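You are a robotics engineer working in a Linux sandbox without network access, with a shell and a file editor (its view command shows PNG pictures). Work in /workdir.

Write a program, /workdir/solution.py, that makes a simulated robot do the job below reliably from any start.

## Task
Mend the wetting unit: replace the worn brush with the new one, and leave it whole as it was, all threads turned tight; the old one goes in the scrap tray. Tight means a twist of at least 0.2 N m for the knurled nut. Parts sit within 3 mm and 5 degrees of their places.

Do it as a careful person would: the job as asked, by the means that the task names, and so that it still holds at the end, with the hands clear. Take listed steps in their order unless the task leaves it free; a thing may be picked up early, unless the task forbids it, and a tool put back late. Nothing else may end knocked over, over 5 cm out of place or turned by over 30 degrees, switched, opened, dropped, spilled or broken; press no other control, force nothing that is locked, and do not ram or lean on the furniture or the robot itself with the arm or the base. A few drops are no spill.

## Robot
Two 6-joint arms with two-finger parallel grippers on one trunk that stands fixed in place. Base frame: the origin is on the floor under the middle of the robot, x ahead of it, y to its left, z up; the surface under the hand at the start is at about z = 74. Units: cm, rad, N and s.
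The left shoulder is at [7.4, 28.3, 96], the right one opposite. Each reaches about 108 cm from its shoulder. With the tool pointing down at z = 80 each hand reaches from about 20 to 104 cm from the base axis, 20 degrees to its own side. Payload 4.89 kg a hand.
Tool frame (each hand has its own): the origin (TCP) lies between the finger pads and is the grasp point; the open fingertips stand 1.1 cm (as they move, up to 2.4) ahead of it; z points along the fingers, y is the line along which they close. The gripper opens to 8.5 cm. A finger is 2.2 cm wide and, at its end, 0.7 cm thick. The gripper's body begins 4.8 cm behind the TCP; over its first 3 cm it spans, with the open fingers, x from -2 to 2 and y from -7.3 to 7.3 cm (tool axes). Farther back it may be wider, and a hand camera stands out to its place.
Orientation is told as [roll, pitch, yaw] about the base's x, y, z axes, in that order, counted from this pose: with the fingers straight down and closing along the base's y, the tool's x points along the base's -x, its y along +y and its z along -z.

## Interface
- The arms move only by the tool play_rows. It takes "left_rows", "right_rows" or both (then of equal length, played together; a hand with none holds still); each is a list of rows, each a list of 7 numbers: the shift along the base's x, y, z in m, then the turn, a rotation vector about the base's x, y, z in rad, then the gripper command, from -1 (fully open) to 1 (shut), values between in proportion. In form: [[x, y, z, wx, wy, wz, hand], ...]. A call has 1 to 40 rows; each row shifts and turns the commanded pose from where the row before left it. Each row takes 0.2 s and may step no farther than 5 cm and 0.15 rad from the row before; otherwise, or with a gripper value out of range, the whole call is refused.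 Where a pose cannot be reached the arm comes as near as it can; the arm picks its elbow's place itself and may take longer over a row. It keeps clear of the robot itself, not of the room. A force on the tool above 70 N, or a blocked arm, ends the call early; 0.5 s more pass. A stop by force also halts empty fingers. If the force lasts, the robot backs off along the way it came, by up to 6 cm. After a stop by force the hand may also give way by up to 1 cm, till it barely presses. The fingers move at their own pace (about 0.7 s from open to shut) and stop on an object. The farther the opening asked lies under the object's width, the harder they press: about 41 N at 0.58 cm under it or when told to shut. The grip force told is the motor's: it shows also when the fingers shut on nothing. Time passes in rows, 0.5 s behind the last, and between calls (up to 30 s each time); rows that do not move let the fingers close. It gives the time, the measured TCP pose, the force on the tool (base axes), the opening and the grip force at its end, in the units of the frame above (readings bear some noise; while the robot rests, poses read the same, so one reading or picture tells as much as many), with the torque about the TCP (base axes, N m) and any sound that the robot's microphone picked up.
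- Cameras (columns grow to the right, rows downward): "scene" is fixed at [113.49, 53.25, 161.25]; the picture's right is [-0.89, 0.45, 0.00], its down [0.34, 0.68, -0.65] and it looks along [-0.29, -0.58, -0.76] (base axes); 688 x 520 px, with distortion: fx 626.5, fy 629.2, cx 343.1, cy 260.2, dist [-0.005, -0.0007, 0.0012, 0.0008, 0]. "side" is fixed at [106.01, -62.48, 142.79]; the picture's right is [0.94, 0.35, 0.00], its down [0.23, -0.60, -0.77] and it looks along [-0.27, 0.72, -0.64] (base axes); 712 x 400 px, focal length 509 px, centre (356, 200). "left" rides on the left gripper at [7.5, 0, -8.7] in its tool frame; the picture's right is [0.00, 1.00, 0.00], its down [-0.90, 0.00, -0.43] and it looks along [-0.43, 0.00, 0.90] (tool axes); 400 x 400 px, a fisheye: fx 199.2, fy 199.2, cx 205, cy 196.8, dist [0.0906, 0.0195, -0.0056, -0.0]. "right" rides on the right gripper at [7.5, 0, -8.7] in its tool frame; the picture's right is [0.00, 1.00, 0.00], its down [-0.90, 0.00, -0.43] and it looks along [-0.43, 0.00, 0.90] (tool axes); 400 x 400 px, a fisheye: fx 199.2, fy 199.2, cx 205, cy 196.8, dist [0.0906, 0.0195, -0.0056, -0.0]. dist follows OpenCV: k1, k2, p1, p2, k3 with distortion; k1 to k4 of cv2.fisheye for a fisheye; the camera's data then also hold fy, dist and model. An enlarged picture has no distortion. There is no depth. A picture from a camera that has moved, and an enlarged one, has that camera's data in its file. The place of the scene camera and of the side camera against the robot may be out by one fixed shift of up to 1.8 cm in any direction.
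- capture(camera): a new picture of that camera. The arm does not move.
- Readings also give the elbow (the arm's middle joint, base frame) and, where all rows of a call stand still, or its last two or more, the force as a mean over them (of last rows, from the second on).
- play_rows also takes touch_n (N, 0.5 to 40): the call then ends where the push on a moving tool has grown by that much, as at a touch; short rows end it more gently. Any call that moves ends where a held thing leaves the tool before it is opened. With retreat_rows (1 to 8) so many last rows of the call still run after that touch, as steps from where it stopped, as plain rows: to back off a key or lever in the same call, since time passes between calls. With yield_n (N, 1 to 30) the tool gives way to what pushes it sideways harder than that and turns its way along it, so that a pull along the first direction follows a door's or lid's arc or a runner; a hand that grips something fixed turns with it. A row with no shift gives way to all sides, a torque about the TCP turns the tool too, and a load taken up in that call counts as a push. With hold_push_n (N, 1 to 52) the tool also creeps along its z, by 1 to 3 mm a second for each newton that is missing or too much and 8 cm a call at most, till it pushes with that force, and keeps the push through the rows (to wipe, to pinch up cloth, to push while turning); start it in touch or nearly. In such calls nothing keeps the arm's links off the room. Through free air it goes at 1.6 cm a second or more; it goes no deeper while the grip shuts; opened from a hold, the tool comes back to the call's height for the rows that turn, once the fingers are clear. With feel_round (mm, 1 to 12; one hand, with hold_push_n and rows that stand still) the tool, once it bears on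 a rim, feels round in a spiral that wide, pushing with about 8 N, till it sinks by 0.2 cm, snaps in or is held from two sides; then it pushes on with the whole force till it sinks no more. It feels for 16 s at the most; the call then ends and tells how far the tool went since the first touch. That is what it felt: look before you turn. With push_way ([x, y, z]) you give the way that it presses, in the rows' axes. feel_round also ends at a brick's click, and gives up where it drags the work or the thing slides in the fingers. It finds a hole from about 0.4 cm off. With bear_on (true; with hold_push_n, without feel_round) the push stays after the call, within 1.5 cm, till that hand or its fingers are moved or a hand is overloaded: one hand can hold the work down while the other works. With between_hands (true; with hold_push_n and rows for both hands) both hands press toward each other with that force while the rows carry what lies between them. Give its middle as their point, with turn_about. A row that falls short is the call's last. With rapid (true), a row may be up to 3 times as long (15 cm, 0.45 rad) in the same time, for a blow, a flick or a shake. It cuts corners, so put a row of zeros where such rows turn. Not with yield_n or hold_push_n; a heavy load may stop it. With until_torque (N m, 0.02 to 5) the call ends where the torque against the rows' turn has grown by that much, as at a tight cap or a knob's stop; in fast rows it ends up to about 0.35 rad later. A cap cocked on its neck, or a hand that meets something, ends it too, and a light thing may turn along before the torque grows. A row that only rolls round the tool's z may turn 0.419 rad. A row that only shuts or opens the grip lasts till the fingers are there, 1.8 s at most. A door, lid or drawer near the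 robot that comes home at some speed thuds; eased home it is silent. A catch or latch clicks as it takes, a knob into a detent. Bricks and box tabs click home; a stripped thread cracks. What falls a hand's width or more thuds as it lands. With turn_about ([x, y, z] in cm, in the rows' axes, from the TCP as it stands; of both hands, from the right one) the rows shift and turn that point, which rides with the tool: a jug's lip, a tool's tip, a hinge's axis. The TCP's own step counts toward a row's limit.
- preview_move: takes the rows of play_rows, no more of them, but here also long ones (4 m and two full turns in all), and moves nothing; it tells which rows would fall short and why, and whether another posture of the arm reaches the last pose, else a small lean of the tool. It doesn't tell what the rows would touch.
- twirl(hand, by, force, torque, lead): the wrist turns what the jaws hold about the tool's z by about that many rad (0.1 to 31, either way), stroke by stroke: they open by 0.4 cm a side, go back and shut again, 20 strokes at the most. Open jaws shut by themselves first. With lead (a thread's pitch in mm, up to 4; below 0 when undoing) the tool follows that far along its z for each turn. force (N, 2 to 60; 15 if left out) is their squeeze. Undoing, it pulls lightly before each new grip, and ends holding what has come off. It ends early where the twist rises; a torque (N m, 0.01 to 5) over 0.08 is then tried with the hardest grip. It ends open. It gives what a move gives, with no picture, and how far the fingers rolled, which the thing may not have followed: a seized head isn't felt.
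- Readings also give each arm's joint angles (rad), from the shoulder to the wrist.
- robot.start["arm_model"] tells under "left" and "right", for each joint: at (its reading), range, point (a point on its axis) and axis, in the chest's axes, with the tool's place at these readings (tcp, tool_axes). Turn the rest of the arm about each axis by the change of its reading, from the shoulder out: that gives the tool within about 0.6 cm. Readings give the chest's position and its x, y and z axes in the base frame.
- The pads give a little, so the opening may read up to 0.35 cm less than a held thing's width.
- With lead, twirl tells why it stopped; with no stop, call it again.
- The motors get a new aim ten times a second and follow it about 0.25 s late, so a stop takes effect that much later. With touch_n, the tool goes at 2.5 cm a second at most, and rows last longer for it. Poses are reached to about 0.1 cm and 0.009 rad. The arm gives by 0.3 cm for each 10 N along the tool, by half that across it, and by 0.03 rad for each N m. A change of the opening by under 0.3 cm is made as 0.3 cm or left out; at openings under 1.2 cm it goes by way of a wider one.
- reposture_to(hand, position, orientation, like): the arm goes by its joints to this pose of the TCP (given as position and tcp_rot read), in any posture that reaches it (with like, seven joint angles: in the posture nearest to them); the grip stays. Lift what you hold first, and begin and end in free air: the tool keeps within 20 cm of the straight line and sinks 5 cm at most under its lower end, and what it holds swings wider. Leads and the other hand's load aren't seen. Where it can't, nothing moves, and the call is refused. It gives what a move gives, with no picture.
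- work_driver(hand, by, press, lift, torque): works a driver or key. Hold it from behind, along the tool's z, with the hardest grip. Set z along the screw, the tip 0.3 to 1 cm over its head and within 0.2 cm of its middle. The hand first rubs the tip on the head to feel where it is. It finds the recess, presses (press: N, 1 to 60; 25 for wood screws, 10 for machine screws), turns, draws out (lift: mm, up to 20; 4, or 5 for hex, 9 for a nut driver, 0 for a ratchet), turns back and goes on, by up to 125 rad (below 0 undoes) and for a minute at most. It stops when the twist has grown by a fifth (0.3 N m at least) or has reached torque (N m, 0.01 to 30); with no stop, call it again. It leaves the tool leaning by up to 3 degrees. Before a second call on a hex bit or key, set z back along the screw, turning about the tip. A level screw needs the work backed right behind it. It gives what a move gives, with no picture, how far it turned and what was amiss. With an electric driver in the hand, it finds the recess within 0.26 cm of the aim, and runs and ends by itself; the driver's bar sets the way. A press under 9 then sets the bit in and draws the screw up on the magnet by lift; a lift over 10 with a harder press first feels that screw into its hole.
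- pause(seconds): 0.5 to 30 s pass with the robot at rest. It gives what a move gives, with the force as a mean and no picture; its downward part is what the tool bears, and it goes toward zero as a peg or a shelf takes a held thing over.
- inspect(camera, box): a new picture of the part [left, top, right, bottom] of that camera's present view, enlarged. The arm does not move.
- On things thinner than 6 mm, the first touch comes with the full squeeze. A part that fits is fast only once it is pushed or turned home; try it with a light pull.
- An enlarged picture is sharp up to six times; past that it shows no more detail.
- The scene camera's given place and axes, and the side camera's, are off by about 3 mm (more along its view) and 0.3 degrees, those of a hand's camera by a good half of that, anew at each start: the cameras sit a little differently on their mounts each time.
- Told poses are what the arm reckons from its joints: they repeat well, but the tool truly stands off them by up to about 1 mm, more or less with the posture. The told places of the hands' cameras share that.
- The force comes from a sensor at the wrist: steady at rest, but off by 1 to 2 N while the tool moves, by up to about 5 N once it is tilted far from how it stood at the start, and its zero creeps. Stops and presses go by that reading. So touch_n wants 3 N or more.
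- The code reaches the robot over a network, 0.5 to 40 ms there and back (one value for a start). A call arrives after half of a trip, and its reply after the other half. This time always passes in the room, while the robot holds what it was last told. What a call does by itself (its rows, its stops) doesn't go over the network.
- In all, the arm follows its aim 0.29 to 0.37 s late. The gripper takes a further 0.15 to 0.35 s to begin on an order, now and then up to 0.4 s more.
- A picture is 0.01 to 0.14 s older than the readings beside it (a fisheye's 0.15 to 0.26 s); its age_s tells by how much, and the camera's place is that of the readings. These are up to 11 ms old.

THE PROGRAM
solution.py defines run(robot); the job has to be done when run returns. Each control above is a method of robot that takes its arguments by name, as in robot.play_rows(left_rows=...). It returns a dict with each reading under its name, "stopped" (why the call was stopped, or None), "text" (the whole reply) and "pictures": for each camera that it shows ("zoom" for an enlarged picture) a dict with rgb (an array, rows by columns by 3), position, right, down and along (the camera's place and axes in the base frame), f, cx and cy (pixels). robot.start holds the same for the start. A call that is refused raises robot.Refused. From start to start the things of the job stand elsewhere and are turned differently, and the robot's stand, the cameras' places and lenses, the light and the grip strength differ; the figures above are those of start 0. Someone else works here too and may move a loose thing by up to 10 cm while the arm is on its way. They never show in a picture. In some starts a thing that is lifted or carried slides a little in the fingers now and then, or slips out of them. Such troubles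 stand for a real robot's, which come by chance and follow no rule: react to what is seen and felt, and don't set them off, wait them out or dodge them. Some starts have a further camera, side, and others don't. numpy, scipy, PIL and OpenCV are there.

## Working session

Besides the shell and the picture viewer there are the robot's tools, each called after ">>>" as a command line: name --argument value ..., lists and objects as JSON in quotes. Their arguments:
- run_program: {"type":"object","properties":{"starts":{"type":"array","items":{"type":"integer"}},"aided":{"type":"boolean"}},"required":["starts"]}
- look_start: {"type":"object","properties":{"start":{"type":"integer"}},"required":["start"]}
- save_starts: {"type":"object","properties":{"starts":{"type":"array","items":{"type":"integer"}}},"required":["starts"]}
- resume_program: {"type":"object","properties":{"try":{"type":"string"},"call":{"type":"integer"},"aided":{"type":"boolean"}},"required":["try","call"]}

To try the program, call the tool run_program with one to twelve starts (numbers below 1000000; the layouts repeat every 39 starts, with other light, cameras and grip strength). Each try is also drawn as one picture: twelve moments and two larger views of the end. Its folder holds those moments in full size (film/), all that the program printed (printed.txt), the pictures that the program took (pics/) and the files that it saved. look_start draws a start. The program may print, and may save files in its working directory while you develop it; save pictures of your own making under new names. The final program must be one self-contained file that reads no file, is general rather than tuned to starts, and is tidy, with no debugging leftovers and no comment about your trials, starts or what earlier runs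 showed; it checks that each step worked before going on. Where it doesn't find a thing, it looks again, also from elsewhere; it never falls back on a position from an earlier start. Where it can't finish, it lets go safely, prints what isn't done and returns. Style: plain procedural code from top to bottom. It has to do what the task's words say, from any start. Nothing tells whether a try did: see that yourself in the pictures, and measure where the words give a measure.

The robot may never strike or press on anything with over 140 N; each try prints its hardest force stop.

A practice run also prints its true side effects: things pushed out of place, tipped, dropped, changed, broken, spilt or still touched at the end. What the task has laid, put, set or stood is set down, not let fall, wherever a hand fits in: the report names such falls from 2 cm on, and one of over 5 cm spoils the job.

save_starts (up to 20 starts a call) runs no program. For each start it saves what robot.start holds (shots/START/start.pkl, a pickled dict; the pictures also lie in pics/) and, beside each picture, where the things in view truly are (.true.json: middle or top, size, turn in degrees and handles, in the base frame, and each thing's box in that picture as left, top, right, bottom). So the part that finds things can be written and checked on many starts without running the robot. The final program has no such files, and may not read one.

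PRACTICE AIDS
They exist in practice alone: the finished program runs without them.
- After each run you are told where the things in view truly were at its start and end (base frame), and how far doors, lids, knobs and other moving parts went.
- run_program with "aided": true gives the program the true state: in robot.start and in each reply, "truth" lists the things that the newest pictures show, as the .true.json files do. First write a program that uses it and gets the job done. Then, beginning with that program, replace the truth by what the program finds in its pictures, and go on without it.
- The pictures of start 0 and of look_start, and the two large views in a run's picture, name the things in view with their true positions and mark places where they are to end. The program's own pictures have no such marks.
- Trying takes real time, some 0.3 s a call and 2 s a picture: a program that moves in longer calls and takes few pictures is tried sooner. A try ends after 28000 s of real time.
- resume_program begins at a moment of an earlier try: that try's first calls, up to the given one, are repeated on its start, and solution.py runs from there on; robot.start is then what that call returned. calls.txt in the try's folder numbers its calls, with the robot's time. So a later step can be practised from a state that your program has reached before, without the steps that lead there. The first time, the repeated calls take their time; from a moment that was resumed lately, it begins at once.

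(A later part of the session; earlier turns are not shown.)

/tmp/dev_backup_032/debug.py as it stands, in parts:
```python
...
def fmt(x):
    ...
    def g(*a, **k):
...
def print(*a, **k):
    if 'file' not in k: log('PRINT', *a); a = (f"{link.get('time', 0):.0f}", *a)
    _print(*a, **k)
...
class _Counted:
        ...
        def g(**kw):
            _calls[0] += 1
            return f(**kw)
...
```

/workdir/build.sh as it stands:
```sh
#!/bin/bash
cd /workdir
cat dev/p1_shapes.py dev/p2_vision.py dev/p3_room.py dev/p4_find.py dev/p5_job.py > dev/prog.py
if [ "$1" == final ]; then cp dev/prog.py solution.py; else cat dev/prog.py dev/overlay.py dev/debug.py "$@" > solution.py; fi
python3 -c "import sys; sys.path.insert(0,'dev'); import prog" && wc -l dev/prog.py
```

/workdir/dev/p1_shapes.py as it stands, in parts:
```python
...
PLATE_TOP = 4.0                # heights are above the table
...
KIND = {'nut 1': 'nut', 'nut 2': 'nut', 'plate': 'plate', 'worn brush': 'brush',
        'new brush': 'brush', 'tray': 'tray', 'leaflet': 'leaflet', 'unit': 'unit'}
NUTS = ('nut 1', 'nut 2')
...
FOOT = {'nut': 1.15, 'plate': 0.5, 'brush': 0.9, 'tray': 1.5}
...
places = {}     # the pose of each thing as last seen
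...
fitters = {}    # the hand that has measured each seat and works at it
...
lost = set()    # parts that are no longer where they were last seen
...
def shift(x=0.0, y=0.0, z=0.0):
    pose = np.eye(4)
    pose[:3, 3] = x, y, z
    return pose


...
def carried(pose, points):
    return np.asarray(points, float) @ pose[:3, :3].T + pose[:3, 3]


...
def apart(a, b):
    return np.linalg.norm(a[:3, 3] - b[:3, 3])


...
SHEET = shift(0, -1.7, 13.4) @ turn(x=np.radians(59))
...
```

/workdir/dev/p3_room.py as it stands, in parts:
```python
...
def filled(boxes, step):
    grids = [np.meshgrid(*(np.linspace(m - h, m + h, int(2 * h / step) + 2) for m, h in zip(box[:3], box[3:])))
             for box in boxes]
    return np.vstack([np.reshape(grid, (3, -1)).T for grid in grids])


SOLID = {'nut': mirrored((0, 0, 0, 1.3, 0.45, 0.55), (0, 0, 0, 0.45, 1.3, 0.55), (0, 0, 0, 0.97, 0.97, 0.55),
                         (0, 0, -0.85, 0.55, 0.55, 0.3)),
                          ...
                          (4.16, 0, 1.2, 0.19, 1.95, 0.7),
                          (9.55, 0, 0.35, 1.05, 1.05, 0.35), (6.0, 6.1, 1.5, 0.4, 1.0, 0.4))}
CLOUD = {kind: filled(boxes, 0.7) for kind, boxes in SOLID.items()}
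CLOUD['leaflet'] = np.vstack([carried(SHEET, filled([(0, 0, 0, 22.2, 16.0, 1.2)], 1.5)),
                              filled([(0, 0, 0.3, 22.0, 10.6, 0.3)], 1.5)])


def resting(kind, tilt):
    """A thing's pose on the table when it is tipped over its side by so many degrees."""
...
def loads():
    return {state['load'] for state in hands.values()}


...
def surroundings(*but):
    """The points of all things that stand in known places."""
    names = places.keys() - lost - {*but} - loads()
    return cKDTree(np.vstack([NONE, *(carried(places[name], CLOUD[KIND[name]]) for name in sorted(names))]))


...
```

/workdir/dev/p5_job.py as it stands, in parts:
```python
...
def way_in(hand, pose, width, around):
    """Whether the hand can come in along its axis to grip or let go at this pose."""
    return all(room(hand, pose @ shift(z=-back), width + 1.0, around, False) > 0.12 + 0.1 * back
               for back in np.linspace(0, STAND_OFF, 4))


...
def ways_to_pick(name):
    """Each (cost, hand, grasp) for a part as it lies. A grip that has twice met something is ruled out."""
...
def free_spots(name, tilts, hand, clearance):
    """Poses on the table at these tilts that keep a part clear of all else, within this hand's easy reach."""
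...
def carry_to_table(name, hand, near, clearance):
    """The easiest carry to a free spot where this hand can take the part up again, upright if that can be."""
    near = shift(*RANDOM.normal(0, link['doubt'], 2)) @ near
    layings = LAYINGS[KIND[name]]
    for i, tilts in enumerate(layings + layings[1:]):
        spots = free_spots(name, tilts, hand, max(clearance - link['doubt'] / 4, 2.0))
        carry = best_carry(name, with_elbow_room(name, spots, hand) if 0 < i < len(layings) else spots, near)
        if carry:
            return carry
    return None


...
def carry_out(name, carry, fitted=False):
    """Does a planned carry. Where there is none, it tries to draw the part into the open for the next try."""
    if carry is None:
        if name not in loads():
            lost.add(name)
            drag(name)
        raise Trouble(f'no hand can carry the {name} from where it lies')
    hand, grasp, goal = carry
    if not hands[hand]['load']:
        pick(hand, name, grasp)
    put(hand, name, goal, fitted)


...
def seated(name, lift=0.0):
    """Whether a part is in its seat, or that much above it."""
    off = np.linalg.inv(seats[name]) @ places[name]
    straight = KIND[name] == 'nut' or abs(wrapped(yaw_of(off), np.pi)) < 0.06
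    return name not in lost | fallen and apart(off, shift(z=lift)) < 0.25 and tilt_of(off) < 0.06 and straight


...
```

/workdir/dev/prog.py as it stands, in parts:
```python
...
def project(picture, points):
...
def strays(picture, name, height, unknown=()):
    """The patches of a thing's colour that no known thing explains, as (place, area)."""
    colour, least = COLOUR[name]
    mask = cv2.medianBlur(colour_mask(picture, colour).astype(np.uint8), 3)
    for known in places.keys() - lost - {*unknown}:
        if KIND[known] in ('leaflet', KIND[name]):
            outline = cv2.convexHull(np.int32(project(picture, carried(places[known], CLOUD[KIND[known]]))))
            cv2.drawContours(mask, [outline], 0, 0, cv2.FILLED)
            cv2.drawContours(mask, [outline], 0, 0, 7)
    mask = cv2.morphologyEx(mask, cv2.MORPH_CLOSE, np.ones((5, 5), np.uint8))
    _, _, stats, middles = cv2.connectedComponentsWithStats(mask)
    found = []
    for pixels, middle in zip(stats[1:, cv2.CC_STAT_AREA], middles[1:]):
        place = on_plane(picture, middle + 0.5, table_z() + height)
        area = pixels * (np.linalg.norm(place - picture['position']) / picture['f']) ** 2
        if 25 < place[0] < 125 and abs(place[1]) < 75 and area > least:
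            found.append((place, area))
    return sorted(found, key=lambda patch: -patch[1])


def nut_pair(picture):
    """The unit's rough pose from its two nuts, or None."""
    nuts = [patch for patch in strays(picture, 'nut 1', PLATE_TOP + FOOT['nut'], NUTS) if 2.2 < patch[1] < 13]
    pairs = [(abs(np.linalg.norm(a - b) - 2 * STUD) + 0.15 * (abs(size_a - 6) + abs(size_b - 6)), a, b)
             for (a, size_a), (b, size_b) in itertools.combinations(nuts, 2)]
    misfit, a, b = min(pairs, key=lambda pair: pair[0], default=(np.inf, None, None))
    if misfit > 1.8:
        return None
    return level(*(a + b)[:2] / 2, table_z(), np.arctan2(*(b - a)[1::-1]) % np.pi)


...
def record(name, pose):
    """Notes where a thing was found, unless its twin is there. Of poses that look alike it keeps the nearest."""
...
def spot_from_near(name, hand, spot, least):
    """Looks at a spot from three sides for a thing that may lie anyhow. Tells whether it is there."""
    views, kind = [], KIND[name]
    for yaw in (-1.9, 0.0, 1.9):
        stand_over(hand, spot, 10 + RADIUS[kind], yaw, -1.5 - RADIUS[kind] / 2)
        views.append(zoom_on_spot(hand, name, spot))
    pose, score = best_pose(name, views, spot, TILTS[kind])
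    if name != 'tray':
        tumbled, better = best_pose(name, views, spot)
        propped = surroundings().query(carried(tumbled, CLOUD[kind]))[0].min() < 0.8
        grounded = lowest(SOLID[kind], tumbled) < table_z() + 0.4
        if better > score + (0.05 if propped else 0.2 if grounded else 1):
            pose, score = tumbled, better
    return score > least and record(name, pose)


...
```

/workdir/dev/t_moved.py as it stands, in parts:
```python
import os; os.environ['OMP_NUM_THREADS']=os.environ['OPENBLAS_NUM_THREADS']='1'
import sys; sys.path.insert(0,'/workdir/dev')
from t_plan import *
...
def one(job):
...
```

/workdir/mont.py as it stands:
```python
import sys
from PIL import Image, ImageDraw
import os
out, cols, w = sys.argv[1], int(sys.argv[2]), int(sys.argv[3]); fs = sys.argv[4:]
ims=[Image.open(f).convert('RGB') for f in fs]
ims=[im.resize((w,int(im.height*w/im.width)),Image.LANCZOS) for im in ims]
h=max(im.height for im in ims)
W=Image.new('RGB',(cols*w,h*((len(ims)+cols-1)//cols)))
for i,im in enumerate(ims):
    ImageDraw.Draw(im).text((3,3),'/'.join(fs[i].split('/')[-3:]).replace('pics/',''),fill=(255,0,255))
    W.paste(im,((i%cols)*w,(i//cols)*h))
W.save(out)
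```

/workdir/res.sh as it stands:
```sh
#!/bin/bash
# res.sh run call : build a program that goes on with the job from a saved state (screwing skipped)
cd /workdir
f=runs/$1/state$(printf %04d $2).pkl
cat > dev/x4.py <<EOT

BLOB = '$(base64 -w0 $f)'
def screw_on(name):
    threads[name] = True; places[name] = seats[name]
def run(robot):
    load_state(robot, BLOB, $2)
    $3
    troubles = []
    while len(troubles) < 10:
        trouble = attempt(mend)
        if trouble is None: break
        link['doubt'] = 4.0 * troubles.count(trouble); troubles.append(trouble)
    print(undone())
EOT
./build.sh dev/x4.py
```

```bash
cd /workdir && cat > /tmp/e.py <<'EOF'
import sys,re; sys.path.insert(0,'/workdir'); from ed import *
rep('''        if carry:
            return carry
    return None
''','''        if carry:
            return carry
    return carry_to_table(name, hand, near, 2.0) if clearance > 2 else None
''')
rep("        if name not in loads():\n            lost.add(name)","        if name not in loads() and not seated(name):\n            lost.add(name)")
EOF
python /tmp/e.py; ./build.sh; python dev/t_moved.py "[(6,0),(35,1),(38,1),(6,2),(35,2),(32,0)]"; ./build.sh dev/x3.py
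```

```text
1595 dev/prog.py
35 1 ok 1 {'no hand can carry the plate from where it lies'} ['DRAG'] ['<84.00 -5.00 77.50 y90.0 t0.0>'] cpu18
6 0 ok 1 {'no hand can carry the plate from where it lies'} ['DRAG'] ['<79.00 -10.00 77.50 y90.0 t0.0>'] cpu20
38 1 ok 1 {'no hand can carry the plate from where it lies'} ['DRAG'] ['<79.00 -10.00 77.50 y90.0 t0.0>'] cpu17
6 2 ok 1 {'no hand can carry the plate from where it lies'} ['DRAG'] ['<79.00 -10.00 77.50 y90.0 t0.0>'] cpu20
35 2 ok 1 {'no hand can carry the plate from where it lies'} ['DRAG'] ['<84.00 -5.00 77.50 y90.0 t0.0>'] cpu16
6 6
1595 dev/prog.py
```

>>> run_program --starts '[71,68,69,70,72,73,74,75,76,77,99,102]' --aided true

```text
start 71: the program ran to its end; ended at 646 s after 274 calls; force stops 0; side effects: none; picture: runs/042_start71/film.png
truly, at the start (base frame, cm): new brush middle [89.5, -23.4, 76.3], turned 46.0 degrees; clamp plate middle [79.0, 5.0, 77.5], turned 90.0 degrees; knurled nut middle [79.0, -0.8, 78.9], turned 90.0 degrees; knurled nut middle [79.0, 10.8, 78.9], turned 90.0 degrees; worn brush middle [79.0, 5.0, 77.5], turned 90.0 degrees; scrap tray top [92.3, 20.7, 74.4], turned 129.0 degrees; leaflet middle [54.9, 14.3, 87.3], turned 102.0 degrees; scrap tray middle [92.3, 20.7, 75.5], turned 129.0 degrees
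truly, at the end (base frame, cm): new brush middle [79.0, 5.0, 77.5], turned 90.0 degrees; clamp plate middle [79.0, 5.0, 77.5], turned 90.0 degrees; knurled nut middle [79.0, -0.8, 79.5], turned -90.0 degrees; knurled nut middle [79.0, 10.8, 79.5], turned -90.0 degrees; worn brush middle [91.7, 21.4, 76.7], turned 84.0 degrees; scrap tray top [92.3, 20.7, 74.4], turned 129.0 degrees; leaflet middle [54.9, 14.3, 87.3], turned 102.0 degrees
442 Trouble: the tray is not where it seemed to be
646 The wetting unit is mended.

start 68: the program ran to its end; ended at 1441 s after 541 calls; force stops 0; side effects: none; picture: runs/042_start68/film.png
truly, at the start (base frame, cm): new brush middle [94.0, -21.6, 76.3], turned -118.0 degrees; clamp plate middle [84.0, 0.0, 77.5], turned 90.0 degrees; knurled nut middle [84.0, -5.8, 78.9], turned 90.0 degrees; knurled nut middle [84.0, 5.8, 78.9], turned 90.0 degrees; worn brush middle [84.0, 0.0, 77.5], turned 90.0 degrees; scrap tray top [79.4, 18.4, 74.4], turned 89.0 degrees; scrap tray middle [79.4, 18.4, 75.5], turned 89.0 degrees; leaflet middle [57.3, 8.1, 87.3], turned 106.0 degrees
truly, at the end (base frame, cm): new brush middle [84.0, 0.0, 77.5], turned -90.0 degrees; clamp plate middle [84.1, 0.1, 77.5], turned 90.0 degrees; knurled nut middle [84.0, -5.8, 79.5], turned -91.0 degrees; knurled nut middle [84.0, 5.8, 79.5], turned 52.0 degrees; worn brush middle [78.7, 18.4, 76.7], turned 83.0 degrees; scrap tray top [78.7, 18.5, 74.4], turned 84.0 degrees
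561 Trouble: the plate is not where it should be
804 Trouble: the plate is not where it should be
1009 Trouble: the tray is not where it seemed to be
1040 Trouble: the new brush slipped from the fingers
1441 The wetting unit is mended.

start 69: the program ran to its end; ended at 538 s after 227 calls; force stops 0; side effects: none; picture: runs/042_start69/film.png
truly, at the start (base frame, cm): new brush middle [88.0, -9.1, 76.3], turned 63.0 degrees; clamp plate middle [79.0, -5.0, 77.5], turned 90.0 degrees; knurled nut middle [79.0, -10.8, 78.9], turned 90.0 degrees; knurled nut middle [79.0, 0.8, 78.9], turned 90.0 degrees; worn brush middle [79.0, -5.0, 77.5], turned 90.0 degrees; scrap tray top [82.1, 15.2, 74.4], turned 78.0 degrees; leaflet middle [50.7, 8.7, 87.3], turned 99.0 degrees
truly, at the end (base frame, cm): new brush middle [79.1, -4.9, 77.5], turned 90.0 degrees; clamp plate middle [79.0, -4.9, 77.5], turned 90.0 degrees; knurled nut middle [79.0, -10.8, 79.5], turned -89.0 degrees; knurled nut middle [79.0, 0.8, 79.5], turned -98.0 degrees; worn brush middle [82.3, 15.3, 76.7], turned 93.0 degrees; scrap tray top [82.1, 15.2, 74.4], turned 78.0 degrees; leaflet middle [50.7, 8.7, 87.3], turned 99.0 degrees
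388 Trouble: the new brush is not where it should be
538 The wetting unit is mended.

start 70: the program ran to its end; ended at 683 s after 294 calls; force stops 0; side effects: none; picture: runs/042_start70/film.png
truly, at the start (base frame, cm): new brush middle [89.0, -12.3, 76.3], turned 165.0 degrees; clamp plate middle [84.0, 5.0, 77.5], turned 90.0 degrees; knurled nut middle [84.0, -0.8, 78.9], turned 90.0 degrees; knurled nut middle [84.0, 10.8, 78.9], turned 90.0 degrees; worn brush middle [84.0, 5.0, 77.5], turned 90.0 degrees; scrap tray top [97.7, 26.2, 74.4], turned 68.0 degrees; leaflet middle [51.5, -5.7, 87.3], turned 76.0 degrees
truly, at the end (base frame, cm): new brush middle [84.1, 5.0, 77.5], turned 90.0 degrees; clamp plate middle [83.9, 5.0, 77.5], turned 90.0 degrees; knurled nut middle [84.0, -0.8, 79.5], turned -81.0 degrees; knurled nut middle [84.0, 10.8, 79.5], turned -102.0 degrees; worn brush middle [97.9, 25.9, 76.7], turned 115.0 degrees; scrap tray top [97.7, 26.2, 74.4], turned 68.0 degrees
449 Trouble: the tray is not where it seemed to be
556 Trouble: a brush is not in its place
683 The wetting unit is mended.

start 72: the program ran to its end; ended at 693 s after 272 calls; force stops 0; side effects: none; picture: runs/042_start72/film.png
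truly, at the start (base frame, cm): new brush middle [91.6, -16.6, 76.3], turned 36.0 degrees; clamp plate middle [69.0, -5.0, 77.5], turned 90.0 degrees; knurled nut middle [69.0, -10.8, 78.9], turned 90.0 degrees; knurled nut middle [69.0, 0.8, 78.9], turned 90.0 degrees; worn brush middle [69.0, -5.0, 77.5], turned 90.0 degrees; scrap tray top [67.9, 21.0, 74.4], turned 65.0 degrees; leaflet middle [46.8, -7.6, 87.3], turned 92.0 degrees; scrap tray middle [67.9, 21.0, 75.5], turned 65.0 degrees
truly, at the end (base frame, cm): new brush middle [69.0, -5.0, 77.5], turned 90.0 degrees; clamp plate middle [69.0, -5.0, 77.5], turned 89.0 degrees; knurled nut middle [69.0, -10.8, 79.5], turned -165.0 degrees; knurled nut middle [69.0, 0.8, 79.5], turned -76.0 degrees; worn brush middle [68.2, 20.8, 76.7], turned 96.0 degrees; scrap tray top [67.9, 21.0, 74.4], turned 65.0 degrees; scrap tray middle [67.9, 21.0, 75.5], turned 65.0 degrees
693 The wetting unit is mended.

start 73: the program crashed; ended at 1501 s after 512 calls; force stops 0; side effects: none; picture: runs/042_start73/film.png
truly, at the start (base frame, cm): new brush middle [96.7, -4.3, 76.3], turned -9.0 degrees; clamp plate middle [84.0, 0.0, 77.5], turned 90.0 degrees; knurled nut middle [84.0, -5.8, 78.9], turned 90.0 degrees; knurled nut middle [84.0, 5.8, 78.9], turned 90.0 degrees; worn brush middle [84.0, 0.0, 77.5], turned 90.0 degrees; scrap tray top [81.6, 20.5, 74.4], turned 120.0 degrees; leaflet middle [54.2, 1.2, 87.3], turned 77.0 degrees
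truly, at the end (base frame, cm): new brush middle [84.1, 0.1, 77.5], turned 90.0 degrees; clamp plate middle [71.5, -5.0, 74.5], turned 90.0 degrees; knurled nut middle [84.0, -14.8, 74.8], turned -75.0 degrees; knurled nut middle [66.3, 4.9, 74.8], turned -68.0 degrees; worn brush middle [81.5, 20.8, 76.7], turned 105.0 degrees; scrap tray top [81.6, 20.5, 74.4], turned 120.0 degrees; scrap tray middle [81.6, 20.5, 75.5], turned 120.0 degrees; leaflet middle [54.2, 1.2, 87.3], turned 77.0 degrees
795 Trouble: the nut 2 is nowhere to be seen
933 Trouble: the nut 2 is not where it should be
1192 Trouble: no hand can carry the nut 2 from where it lies
1405 Trouble: no hand can carry the nut 2 from where it lies
1501 Trouble: the nut 2 is not where it should be
Traceback (most recent call last):
  File "solution.py", line 1733, in run
    _run3(robot)
    ~~~~~^^^^^^^
  File "solution.py", line 1702, in run
    def run(robot): _run(_Counted(robot))
                    ~~~~^^^^^^^^^^^^^^^^^
  File "solution.py", line 1586, in run
    trouble = attempt(mend)
  File "solution.py", line 73, in attempt
    step(*arguments)
    ~~~~^^^^^^^^^^^^
  File "solution.py", line 1637, in g
    r = f(*a, **k)
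  File "solution.py", line 1518, in mend
    free_hand(hand)
    ~~~~~~~~~^^^^^^
  File "solution.py", line 1565, in free_hand
    slide(hand, state['aim'] @ shift(z=-back), 1.0)
    ~~~~~^^^^^^^^^^^^^^^^^^^^^^^^^^^^^^^^^^^^^^^^^^
  File "solution.py", line 666, in slide
    play(hand, through([pose_numbers(hand, pose) for pose in (hands[hand]['aim'], goal)], step) + [goal])
    ~~~~^^^^^^^^^^^^^^^^^^^^^^^^^^^^^^^^^^^^^^^^^^^^^^^^^^^^^^^^^^^^^^^^^^^^^^^^^^^^^^^^^^^^^^^^^^^^^^^^^
  File "solution.py", line 1711, in play
    if link['time'] > 1500: raise SystemError('practice time')
                            ^^^^^^^^^^^^^^^^^^^^^^^^^^^^^^^^^^
SystemError: practice time

start 74: the program ran to its end; ended at 697 s after 275 calls; force stops 0; side effects: none; picture: runs/042_start74/film.png
truly, at the start (base frame, cm): new brush middle [82.5, -23.8, 76.3], turned -17.0 degrees; clamp plate middle [84.0, -5.0, 77.5], turned 90.0 degrees; knurled nut middle [84.0, -10.8, 78.9], turned 90.0 degrees; knurled nut middle [84.0, 0.8, 78.9], turned 90.0 degrees; worn brush middle [84.0, -5.0, 77.5], turned 90.0 degrees; scrap tray top [82.3, 18.3, 74.4], turned 121.0 degrees; leaflet middle [59.9, -18.6, 87.3], turned 77.0 degrees; scrap tray middle [82.3, 18.3, 75.5], turned 121.0 degrees
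truly, at the end (base frame, cm): new brush middle [84.0, -4.9, 77.5], turned 90.0 degrees; clamp plate middle [84.1, -4.9, 77.5], turned 90.0 degrees; knurled nut middle [84.0, -10.8, 79.5], turned 168.0 degrees; knurled nut middle [84.0, 0.8, 79.5], turned -97.0 degrees; worn brush middle [82.3, 18.3, 76.7], turned 91.0 degrees; scrap tray top [82.3, 18.3, 74.4], turned 121.0 degrees; leaflet middle [59.9, -18.6, 87.3], turned 77.0 degrees
442 Trouble: the tray is not where it seemed to be
697 The wetting unit is mended.

start 75: the program ran to its end; ended at 575 s after 251 calls; force stops 0; side effects: none; picture: runs/042_start75/film.png
truly, at the start (base frame, cm): new brush middle [78.9, -28.0, 76.3], turned 103.0 degrees; clamp plate middle [69.0, 0.0, 77.5], turned 90.0 degrees; knurled nut middle [69.0, -5.8, 78.9], turned 90.0 degrees; knurled nut middle [69.0, 5.8, 78.9], turned 90.0 degrees; worn brush middle [69.0, 0.0, 77.5], turned 90.0 degrees; scrap tray top [78.2, 18.0, 74.4], turned 89.0 degrees; scrap tray middle [78.2, 18.0, 75.5], turned 89.0 degrees; leaflet middle [45.0, -4.2, 87.3], turned 75.0 degrees
truly, at the end (base frame, cm): new brush middle [69.0, 0.0, 77.5], turned 90.0 degrees; clamp plate middle [69.0, 0.1, 77.5], turned 90.0 degrees; knurled nut middle [69.0, -5.8, 79.5], turned -86.0 degrees; knurled nut middle [69.0, 5.8, 79.5], turned -92.0 degrees; worn brush middle [78.3, 18.2, 76.7], turned 89.0 degrees; scrap tray top [78.2, 18.0, 74.4], turned 89.0 degrees
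575 The wetting unit is mended.

start 76: the program ran to its end; ended at 831 s after 346 calls; force stops 0; side effects: none; picture: runs/042_start76/film.png
truly, at the start (base frame, cm): new brush middle [87.0, -32.1, 76.3], turned -121.0 degrees; clamp plate middle [84.0, -15.0, 77.5], turned 90.0 degrees; knurled nut middle [84.0, -20.8, 78.9], turned 90.0 degrees; knurled nut middle [84.0, -9.2, 78.9], turned 90.0 degrees; worn brush middle [84.0, -15.0, 77.5], turned 90.0 degrees; scrap tray top [76.4, 9.6, 74.4], turned 57.0 degrees; leaflet middle [59.0, -26.1, 87.3], turned 74.0 degrees; scrap tray middle [76.4, 9.6, 75.5], turned 57.0 degrees
truly, at the end (base frame, cm): new brush middle [84.0, -14.9, 77.5], turned -90.0 degrees; clamp plate middle [84.0, -15.0, 77.5], turned 90.0 degrees; knurled nut middle [84.0, -20.8, 79.5], turned -102.0 degrees; knurled nut middle [84.0, -9.2, 79.5], turned -85.0 degrees; worn brush middle [75.4, 9.6, 75.7], turned 71.0 degrees; scrap tray top [76.4, 9.6, 74.4], turned 57.0 degrees; leaflet middle [59.0, -26.1, 87.3], turned 74.0 degrees
358 Trouble: the tray is not where it seemed to be
509 Trouble: the hand met something on its way to the plate
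831 The wetting unit is mended.

start 77: the program ran to its end; ended at 664 s after 284 calls; force stops 0; side effects: none; picture: runs/042_start77/film.png
truly, at the start (base frame, cm): new brush middle [86.4, -27.7, 76.3], turned 134.0 degrees; clamp plate middle [79.0, -10.0, 77.5], turned 90.0 degrees; knurled nut middle [79.0, -15.8, 78.9], turned 90.0 degrees; knurled nut middle [79.0, -4.2, 78.9], turned 90.0 degrees; worn brush middle [79.0, -10.0, 77.5], turned 90.0 degrees; scrap tray top [89.9, 3.3, 74.4], turned 105.0 degrees; leaflet middle [56.3, -24.0, 87.3], turned 80.0 degrees
truly, at the end (base frame, cm): new brush middle [79.0, -10.0, 77.5], turned 90.0 degrees; clamp plate middle [79.0, -10.0, 77.5], turned 90.0 degrees; knurled nut middle [79.0, -15.8, 79.5], turned -85.0 degrees; knurled nut middle [79.0, -4.2, 79.5], turned -89.0 degrees; worn brush middle [90.4, 3.6, 76.7], turned 108.0 degrees; scrap tray top [90.7, 3.5, 74.4], turned 111.0 degrees; leaflet middle [56.3, -24.0, 87.3], turned 80.0 degrees
664 The wetting unit is mended.

start 99: the program ran to its end; ended at 593 s after 255 calls; force stops 0; side effects: none; picture: runs/042_start99/film.png
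truly, at the start (base frame, cm): new brush middle [90.3, -12.6, 76.3], turned 30.0 degrees; clamp plate middle [79.0, -15.0, 77.5], turned 90.0 degrees; knurled nut middle [79.0, -20.8, 78.9], turned 90.0 degrees; knurled nut middle [79.0, -9.2, 78.9], turned 90.0 degrees; worn brush middle [79.0, -15.0, 77.5], turned 90.0 degrees; scrap tray top [83.8, 3.3, 74.4], turned 97.0 degrees; leaflet middle [56.7, -11.7, 87.3], turned 94.0 degrees; scrap tray middle [83.8, 3.3, 75.5], turned 97.0 degrees
truly, at the end (base frame, cm): new brush middle [79.0, -15.1, 77.5], turned 90.0 degrees; clamp plate middle [79.0, -14.9, 77.5], turned 90.0 degrees; knurled nut middle [79.0, -20.8, 79.5], turned -81.0 degrees; knurled nut middle [79.0, -9.2, 79.5], turned -86.0 degrees; worn brush middle [83.9, 3.3, 76.7], turned 97.0 degrees; scrap tray top [83.8, 3.3, 74.4], turned 97.0 degrees; leaflet middle [56.7, -11.7, 87.3], turned 94.0 degrees
593 The wetting unit is mended.

start 102: the program ran to its end; ended at 1050 s after 422 calls; force stops 0; side effects: none; picture: runs/042_start102/film.png
truly, at the start (base frame, cm): new brush middle [74.9, -14.2, 76.3], turned 17.0 degrees; clamp plate middle [74.0, 0.0, 77.5], turned 90.0 degrees; knurled nut middle [74.0, -5.8, 78.9], turned 90.0 degrees; knurled nut middle [74.0, 5.8, 78.9], turned 90.0 degrees; worn brush middle [74.0, 0.0, 77.5], turned 90.0 degrees; scrap tray top [64.7, 26.7, 74.4], turned 127.0 degrees; leaflet middle [50.6, -6.8, 87.3], turned 95.0 degrees; scrap tray middle [64.7, 26.7, 75.5], turned 127.0 degrees
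truly, at the end (base frame, cm): new brush middle [74.1, -0.1, 77.5], turned 90.0 degrees; clamp plate middle [74.0, 0.0, 77.5], turned 90.0 degrees; knurled nut middle [74.0, -5.8, 79.5], turned -90.0 degrees; knurled nut middle [74.0, 5.8, 79.5], turned -81.0 degrees; worn brush middle [64.5, 26.9, 76.7], turned 97.0 degrees; scrap tray top [64.7, 26.7, 74.4], turned 127.0 degrees; scrap tray middle [64.7, 26.7, 75.5], turned 127.0 degrees
439 Trouble: the plate is not where it should be
550 Trouble: the plate is not where it should be
666 Trouble: the plate is not where it should be
784 Trouble: the fingers did not get the plate
1050 The wetting unit is mended.
```

```bash
cd /workdir && python sm.py runs/042_start73 | cut -c1-110 | tail -42; cat > /tmp/v.py <<'EOF'
import sys; sys.path.insert(0,'/workdir/dev')
from t_moved import *
import t_moved
def d(name):
    print(name, seated(name), lost, fitters[name], {n:fmt(places[n]) for n in (*NUTS,'tray','new brush')})
    print([len(free_spots(name,[0],fitters[name],c)) for c in (3,2)]); a=surroundings(name)
    print(sum(way_in(h,places[name]@g[1],g[3],a) for c,h,g in ways_to_pick(name) if c<1e9)); raise KeyError
P.drag=d
for j in ((6,0),(35,1)):
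    try: print(t_moved.one(j))
    except KeyError: pass
EOF
./build.sh; python /tmp/v.py
```

```text
== runs/042_start73
279 DROP plate <76.93 -2.83 82.04 y90.0 t0.1>
301 fit#31 plate 0.92 <75.15 -3.53 74.51 y-90.5 t0.4> TRUE [75.1, -3.5, 74.5] y90.0 t0 lev 0.92 t0
328 DROP worn brush <82.87 9.38 81.95 y89.4 t0.2>
346 fit#42 worn brush 0.71 <81.94 16.75 76.74 y-92.9 t21.7> TRUE [81.7, 17.3, 78.2] y87.0 t23 lev 0.30 t180
346 pick @146 left worn brush (5.01 <2.07 0.00 1.87 y180.0 t170.0> 3.00)
374 pick @160 right new brush (5.99 <3.10 0.00 1.93 y180.0 t160.0> 3.00)
446 pick @189 right plate (28.80 <0.00 1.69 2.15 y180.0 t180.0> 1.43)
516 DROP nut 1 <84.00 -15.08 79.36 y150.2 t0.2>
535 fit#80 nut 1 0.82 <84.06 -12.25 75.15 y70.7 t1.2> TRUE [84.0, -12.2, 74.8] y-75.0 t0 lev 0.82 t0
590 DROP nut 2 <77.42 8.75 80.48 y150.1 t0.3>
609 fit#105 nut 2 0.90 <80.32 7.06 76.82 y143.4 t6.5> TRUE [80.3, 7.1, 76.7] y-79.0 t7 lev 0.42 t90
609 pick @265 left nut 2 (12.22 <0.00 0.00 2.25 y105.0 t180.0> 2.72)
663 DROP nut 2 <77.32 8.50 81.29 y30.2 t0.3>
683 fit#126 nut 2 0.38 <77.97 6.84 75.42 y2.3 t119.6> TRUE [66.3, 4.9, 74.8] y-68.0 t180 lev 0.31 t90
711 fit#144 nut 2 0.37 <77.97 6.84 75.45 y131.3 t119.5> TRUE [66.3, 4.9, 74.8] y-68.0 t180 lev 0.31 t90
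736 fit#162 nut 2 0.37 <77.93 6.85 75.44 y-13.9 t119.5> TRUE [66.3, 4.9, 74.8] y-68.0 t180 lev 0.31 t90
762 fit#180 nut 2 0.36 <77.99 6.82 75.41 y-178.2 t119.5> TRUE [66.3, 4.9, 74.8] y-68.0 t180 lev 0.32 t90
795 fit#198 nut 2 0.35 <78.00 6.90 75.48 y-133.6 t119.5> TRUE [66.3, 4.9, 74.8] y-68.0 t180 lev 0.32 t90
795 PRINT Trouble: the nut 2 is nowhere to be seen
822 fit#216 nut 2 0.39 <77.96 6.83 75.44 y45.2 t119.4> TRUE [66.3, 4.9, 74.8] y-68.0 t180 lev 0.31 t90
850 fit#234 nut 2 0.38 <77.96 6.84 75.45 y-167.1 t119.4> TRUE [66.3, 4.9, 74.8] y-68.0 t180 lev 0.30 t90
877 fit#252 nut 2 0.37 <77.97 6.93 75.52 y-178.5 t120.0> TRUE [66.3, 4.9, 74.8] y-68.0 t180 lev 0.32 t90
903 fit#270 nut 2 0.38 <77.96 6.85 75.43 y-175.5 t119.6> TRUE [66.3, 4.9, 74.8] y-68.0 t180 lev 0.31 t90
903 pick @367 left nut 2 (26.66 <0.40 2.44 -0.30 y0.0 t90.0> 1.70)
933 PRINT Trouble: the nut 2 is not where it should be
949 fit#289 nut 2 0.37 <77.95 6.83 75.46 y46.3 t114.7> TRUE [66.3, 4.9, 74.8] y-68.0 t180 lev 0.30 t90
978 fit#307 nut 2 0.36 <78.02 6.92 75.56 y-25.0 t116.1> TRUE [66.3, 4.9, 74.8] y-68.0 t180 lev 0.34 t90
1005 fit#325 nut 2 0.38 <77.95 6.82 75.46 y169.6 t114.3> TRUE [66.3, 4.9, 74.8] y-68.0 t180 lev 0.30 t90
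1140 drag @431 nut 2
1191 PRINT Trouble: no hand can carry the nut 2 from where it lies
1207 fit#347 nut 2 0.39 <77.94 6.83 75.46 y-23.9 t115.2> TRUE [66.3, 4.9, 74.8] y-68.0 t180 lev 0.30 t90
1236 fit#365 nut 2 0.39 <77.96 6.85 75.46 y-157.9 t115.5> TRUE [66.3, 4.9, 74.8] y-68.0 t180 lev 0.29 t90
1262 fit#383 nut 2 0.38 <77.95 6.82 75.41 y1.5 t115.2> TRUE [66.3, 4.9, 74.8] y-68.0 t180 lev 0.30 t90
1288 fit#401 nut 2 0.38 <77.97 6.82 75.46 y-134.0 t114.3> TRUE [66.3, 4.9, 74.8] y-68.0 t180 lev 0.32 t90
1288 drag @476 nut 2
1404 PRINT Trouble: no hand can carry the nut 2 from where it lies
1423 fit#419 nut 2 0.39 <77.97 6.84 75.46 y-133.5 t115.6> TRUE [66.3, 4.9, 74.8] y-68.0 t180 lev 0.35 t90
1450 fit#437 nut 2 0.38 <77.95 6.85 75.43 y-78.1 t115.1> TRUE [66.3, 4.9, 74.8] y-68.0 t180 lev 0.35 t90
1475 fit#455 nut 2 0.38 <77.96 6.84 75.46 y-157.8 t115.3> TRUE [66.3, 4.9, 74.8] y-68.0 t180 lev 0.30 t90
1475 pick @510 left nut 2 (26.66 <0.40 2.44 -0.30 y0.0 t90.0> 1.70)
1501 PRINT Trouble: the nut 2 is not where it should be
1595 dev/prog.py
plate False {'plate'} right {'nut 1': '<85.40 -33.56 75.15 y90.0 t0.0>', 'nut 2': '<70.65 -6.97 75.15 y90.0 t0.0>', 'tray': '<78.83 12.90 75.50 y90.0 t0.0>', 'new brush': '<79.00 -10.00 76.10 y90.0 t0.0>'}
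[1188, 1366]
0
plate False {'plate'} right {'nut 1': '<87.26 -25.77 75.15 y90.0 t0.0>', 'nut 2': '<88.55 14.95 75.15 y90.0 t0.0>', 'tray': '<75.27 23.46 75.50 y121.0 t0.0>', 'new brush': '<84.00 -5.00 76.10 y-90.0 t0.0>'}
[516, 620]
0
```

```bash
cd /workdir && grep -E "find @|spot_from_near" runs/042_start73/log.txt | awk '$1>660 && $1<800' | cut -c1-100; P=runs/042_start73/pics; F=$(ls $P/*.png | grep -v zoom | awk -F/ '{split($4,a,"_"); if (a[1]+0>=318 && a[1]+0<=372) print}' | head -8); echo $F | sed "s#$P/##g"; python mont.py /tmp/m.png 3 500 $(echo $F | cut -d' ' -f1-6)
```

```text
 666.5    find @286 nut 2
 671.4      spot_from_near @288 nut 2 left [77.32  8.5  81.29] 0.45
 698.6      spot_from_near @299 nut 2 left [77.32  8.5  81.29] 0.42
 725.1      spot_from_near @307 nut 2 left [77.32  8.5  81.29] 0.38
 750.6      spot_from_near @315 nut 2 left [77.32  8.5  81.29] 0.35
 779.8      spot_from_near @324 nut 2 left [77.32  8.5  81.29] 0.35
 795.3    find @331 nut 2
330_left.png 340_scene.png 341_right.png 342_left.png 350_left.png 359_left.png 369_right.png
```

View /tmp/m.png

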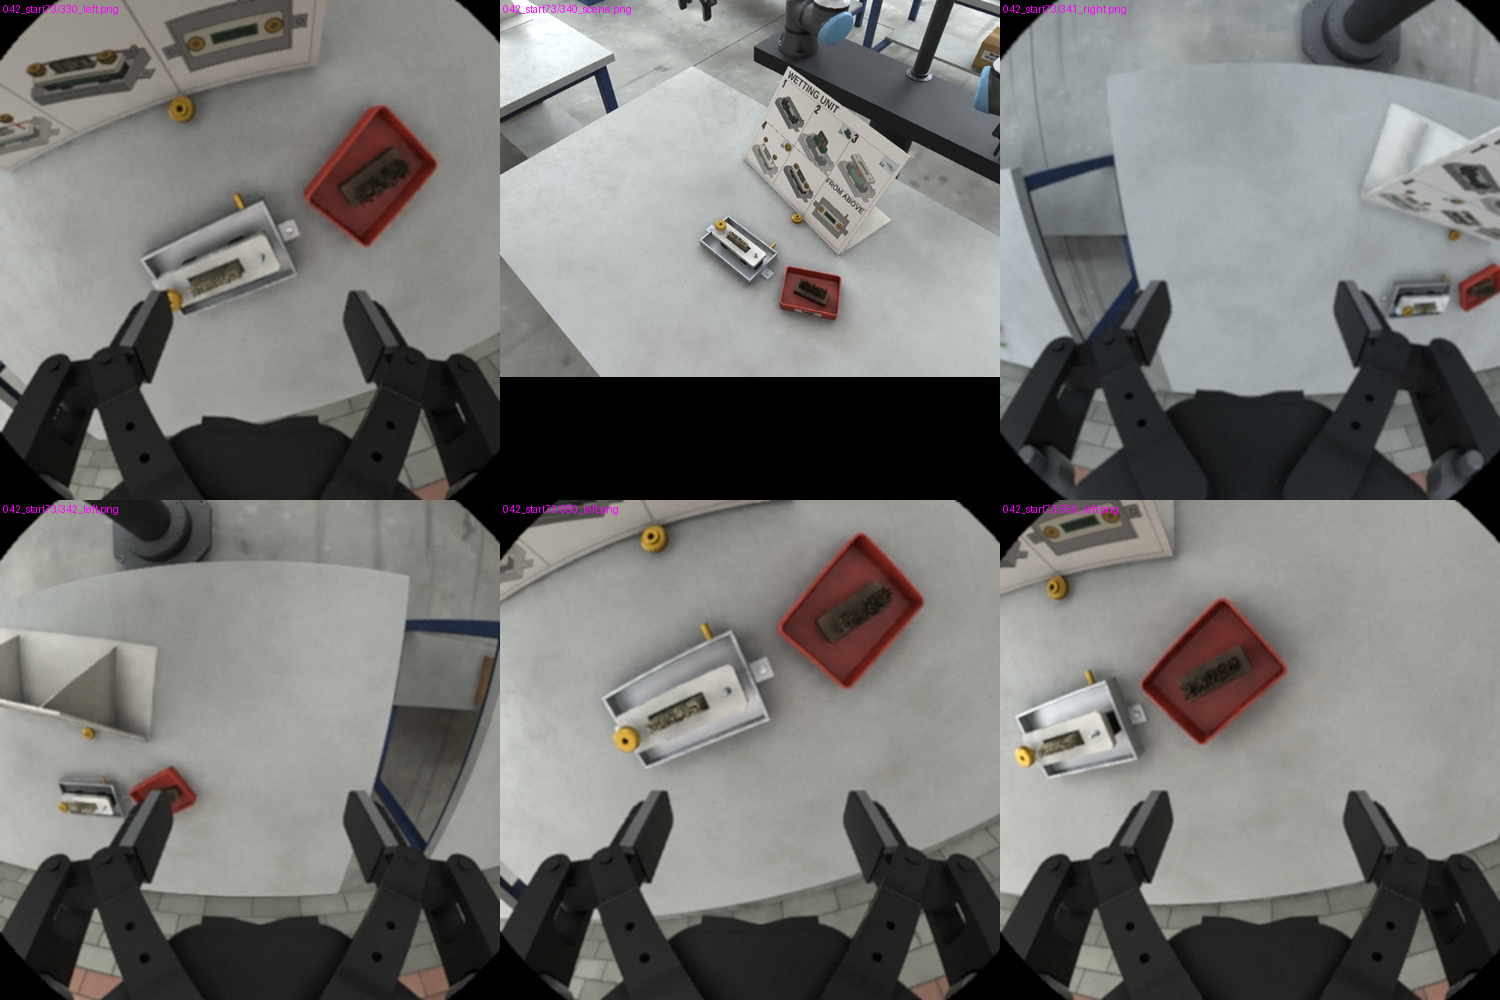

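```bash
cd /workdir && cat > /tmp/e.py <<'EOF'
import sys,re; sys.path.insert(0,'/workdir'); from ed import *
rep("    return carry_to_table(name, hand, near, 2.0) if clearance > 2 else None\n","    return None\n")
rep("(9.55, 0, 0.35, 1.05, 1.05, 0.35), (6.0, 6.1, 1.5, 0.4, 1.0, 0.4))}","(9.55, 0, 0.35, 1.05, 1.05, 0.35), SPOUT)}")
rep("SOLID = {'nut'","SPOUT = (6.0, 6.1, 1.5, 0.4, 1.0, 0.4)\nSOLID = {'nut'")
rep('''filled([(0, 0, 0.3, 22.0, 10.6, 0.3)], 1.5)])
''','''filled([(0, 0, 0.3, 22.0, 10.6, 0.3)], 1.5)])
# What else has the nuts' colour: the unit's spout and the leaflet's drawings.
BRASS = {'unit': filled([SPOUT], 1.0), 'leaflet': carried(SHEET, filled([(0, 2, 0, 22.2, 14.5, 0)], 50))}
''')
rep('''    for known in places.keys() - lost - {*unknown}:
        if KIND[known] in ('leaflet', KIND[name]):
            outline = cv2.convexHull(np.int32(project(picture, carried(places[known], CLOUD[KIND[known]]))))''',
'''    alike = {KIND[name]: CLOUD[KIND[name]], **(BRASS if name in NUTS else {'leaflet': CLOUD['leaflet']})}
    for known in places.keys() - lost - {*unknown}:
        if KIND[known] in alike:
            outline = cv2.convexHull(np.int32(project(picture, carried(places[known], alike[KIND[known]]))))''')
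rep('''    nuts = [patch for patch in strays(picture, 'nut 1', PLATE_TOP + FOOT['nut'], NUTS) if 2.2 < patch[1] < 13]
''','''    patches = strays(picture, 'nut 1', PLATE_TOP + FOOT['nut'], (*NUTS, 'unit'))
    nuts = [patch for patch in patches if 2.2 < patch[1] < 13]
''')
rep('''    return score > least and record(name, pose)''','''    if apart(pose, places['unit'] @ shift(*SPOUT[:3])) < 1.3:
        least = 0.47
    return score > least and record(name, pose)''')
EOF
python /tmp/e.py; ./res.sh 042_start73 286
```

```text
1602 dev/prog.py
```

>>> resume_program --try "042_start73" --call 286 --aided true

```text
start 73: the program ran to its end; ended at 997 s after 97 calls; force stops 0; side effects: none; picture: runs/043_start73/film.png
truly, at the start (base frame, cm): new brush middle [96.7, -4.3, 76.3], turned -9.0 degrees; clamp plate middle [84.0, 0.0, 77.5], turned 90.0 degrees; knurled nut middle [84.0, -5.8, 78.9], turned 90.0 degrees; knurled nut middle [84.0, 5.8, 78.9], turned 90.0 degrees; worn brush middle [84.0, 0.0, 77.5], turned 90.0 degrees; scrap tray top [81.6, 20.5, 74.4], turned 120.0 degrees; leaflet middle [54.2, 1.2, 87.3], turned 77.0 degrees
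truly, at the end (base frame, cm): new brush middle [84.1, 0.1, 77.5], turned 90.0 degrees; clamp plate middle [84.0, 0.0, 77.5], turned 89.0 degrees; knurled nut middle [84.0, -5.8, 79.5], turned -75.0 degrees; knurled nut middle [84.0, 5.8, 79.5], turned -163.0 degrees; worn brush middle [81.5, 20.8, 76.7], turned 105.0 degrees; scrap tray top [81.6, 20.5, 74.4], turned 120.0 degrees; scrap tray middle [81.6, 20.5, 75.5], turned 120.0 degrees; leaflet middle [54.2, 1.2, 87.3], turned 77.0 degrees
737 Trouble: no hand can carry the nut 2 from where it lies
996 []
```

```bash
cd /workdir && python sm.py runs/043_start73 | cut -c1-120 | tail -14; python sm.py runs/042_start102 | cut -c1-120 | grep -i plate | head -20;  python sm.py runs/042_start68 | cut -c1-120 | grep -i plate | head -16
```

```text
== runs/043_start73
684 fit#18 nut 2 0.85 <66.31 4.84 74.59 y-124.1 t177.8> TRUE [66.3, 4.9, 74.8] y-68.0 t180 lev 0.84 t180
684 drag @295 nut 2
736 PRINT Trouble: no hand can carry the nut 2 from where it lies
755 fit#36 nut 2 0.86 <67.38 5.01 74.58 y11.4 t178.0> TRUE [67.4, 5.1, 74.8] y-68.0 t180 lev 0.85 t180
755 pick @310 left nut 2 (14.33 <-0.10 0.38 -2.25 y-75.0 t20.0> 2.72)
824 fit#55 nut 2 0.84 <69.01 27.50 74.55 y-176.3 t179.3> TRUE [69.0, 27.5, 74.8] y-82.0 t180 lev 0.84 t180
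824 pick @329 left nut 2 (13.13 <0.37 -0.64 -2.12 y-60.0 t40.0> 2.72)
892 fit#74 nut 2 0.74 <69.15 27.44 75.36 y-120.0 t86.0> TRUE [69.5, 27.3, 75.4] y-120.0 t90 lev 0.71 t90
892 pick @348 left nut 2 (6.05 <0.00 1.38 1.16 y-90.0 t130.0> 2.72)
950 fit#93 nut 2 0.86 <69.13 27.42 75.14 y-25.2 t0.3> TRUE [69.1, 27.5, 74.8] y-162.0 t0 lev 0.85 t0
996 PRINT []
327 DROP plate <76.46 -3.02 82.27 y83.8 t0.3>
344 fit#65 plate 0.38 <76.61 -3.56 80.39 y86.9 t7.6> TRUE [78.4, -3.6, 78.8] y85.0 t90 lev 0.24 t0
365 fit#77 plate 0.41 <76.44 -3.14 81.42 y84.6 t19.7> TRUE [78.4, -3.6, 78.8] y85.0 t90 lev 0.26 t0
388 fit#89 plate 0.38 <60.91 -13.88 81.17 y81.9 t80.4> TRUE [78.4, -3.6, 78.8] y85.0 t90 lev 0.17 t0
408 fit#101 plate 0.36 <70.54 -6.18 82.65 y111.7 t72.9> TRUE [78.4, -3.6, 78.8] y85.0 t90 lev 0.25 t0
430 fit#113 plate 0.42 <76.43 -3.40 80.66 y-95.2 t2.2> TRUE [78.4, -3.6, 78.8] y85.0 t90 lev 0.28 t0
439 PRINT Trouble: the plate is not where it should be
454 fit#126 plate 0.40 <76.60 -3.57 80.36 y-93.1 t6.1> TRUE [78.4, -3.6, 78.8] y85.0 t90 lev 0.24 t0
474 fit#138 plate 0.41 <76.64 -3.81 81.46 y86.2 t32.6> TRUE [78.4, -3.6, 78.8] y85.0 t90 lev 0.24 t0
498 fit#150 plate 0.33 <63.38 -12.64 81.58 y137.3 t60.9> TRUE [78.4, -3.6, 78.8] y85.0 t90 lev 0.16 t0
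519 fit#162 plate 0.39 <70.44 -8.36 84.65 y-164.3 t57.3> TRUE [78.4, -3.6, 78.8] y85.0 t90 lev 0.25 t0
541 fit#174 plate 0.41 <76.54 -2.58 80.51 y-95.3 t1.2> TRUE [78.4, -3.6, 78.8] y85.0 t90 lev 0.29 t0
550 PRINT Trouble: the plate is not where it should be
565 fit#187 plate 0.38 <76.60 -3.49 80.43 y-93.2 t6.9> TRUE [78.4, -3.6, 78.8] y85.0 t90 lev 0.24 t0
585 fit#199 plate 0.41 <76.51 -3.37 81.85 y-95.5 t30.5> TRUE [78.4, -3.6, 78.8] y85.0 t90 lev 0.27 t0
609 fit#211 plate 0.32 <82.27 -8.49 81.84 y-49.2 t56.6> TRUE [78.4, -3.6, 78.8] y85.0 t90 lev 0.13 t0
630 fit#223 plate 0.32 <70.63 -7.66 82.85 y160.9 t72.9> TRUE [78.4, -3.6, 78.8] y85.0 t90 lev 0.25 t0
652 fit#235 plate 0.43 <76.40 -3.49 80.67 y-95.3 t1.6> TRUE [78.4, -3.6, 78.8] y85.0 t90 lev 0.30 t0
665 PRINT Trouble: the plate is not where it should be
682 fit#248 plate 0.39 <76.35 -3.78 81.00 y84.5 t10.8> TRUE [78.4, -3.6, 78.8] y85.0 t90 lev 0.24 t0
309 DROP plate <84.09 -0.12 81.46 y90.1 t0.2>
331 fit#49 plate 0.35 <75.39 3.00 85.76 y97.9 t55.5> TRUE [88.1, 0.0, 76.5] y90.0 t141 lev 0.23 t0
352 fit#61 plate 0.18 <99.40 11.91 83.16 y94.8 t90.2> TRUE [88.1, 0.0, 76.5] y90.0 t141 lev 0.04 t0
376 fit#73 plate 0.34 <78.87 3.66 83.40 y-27.7 t60.2> TRUE [88.1, 0.0, 76.5] y90.0 t141 lev 0.27 t0
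398 fit#85 plate 0.33 <92.79 -18.36 81.22 y113.4 t56.7> TRUE [88.1, 0.0, 76.5] y90.0 t141 lev 0.16 t0
424 fit#97 plate 0.37 <79.40 1.34 77.00 y90.4 t80.9> TRUE [88.1, 0.0, 76.5] y90.0 t141 lev 0.25 t0
444 fit#109 plate 0.34 <110.77 9.63 83.89 y35.5 t40.5> TRUE [88.1, 0.0, 76.5] y90.0 t141 lev 0.03 t0
469 fit#121 plate 0.18 <94.61 -9.70 83.76 y-54.1 t50.4> TRUE [88.1, 0.0, 76.5] y90.0 t141 lev 0.08 t0
492 fit#133 plate 0.34 <77.68 5.37 84.86 y151.8 t59.1> TRUE [88.1, 0.0, 76.5] y90.0 t141 lev 0.23 t0
520 fit#145 plate 0.18 <97.99 14.70 84.51 y55.1 t71.1> TRUE [88.1, 0.0, 76.5] y90.0 t141 lev 0.07 t0
541 fit#157 plate 0.40 <79.44 -3.92 82.98 y114.9 t54.0> TRUE [88.1, 0.0, 76.5] y90.0 t141 lev 0.26 t0
541 pick @212 right plate (3.81 <0.63 -0.00 1.74 y-0.0 t160.0> 4.80)
561 PRINT Trouble: the plate is not where it should be
582 fit#170 plate 0.37 <78.18 -0.81 77.48 y-91.8 t73.3> TRUE [88.1, 0.0, 76.5] y90.0 t141 lev 0.22 t0
602 fit#182 plate 0.17 <97.85 13.02 85.68 y-126.6 t90.6> TRUE [88.1, 0.0, 76.5] y90.0 t141 lev 0.07 t0
625 fit#194 plate 0.29 <84.65 -6.59 80.31 y98.9 t62.5> TRUE [88.1, 0.0, 76.5] y90.0 t141 lev 0.17 t0
```

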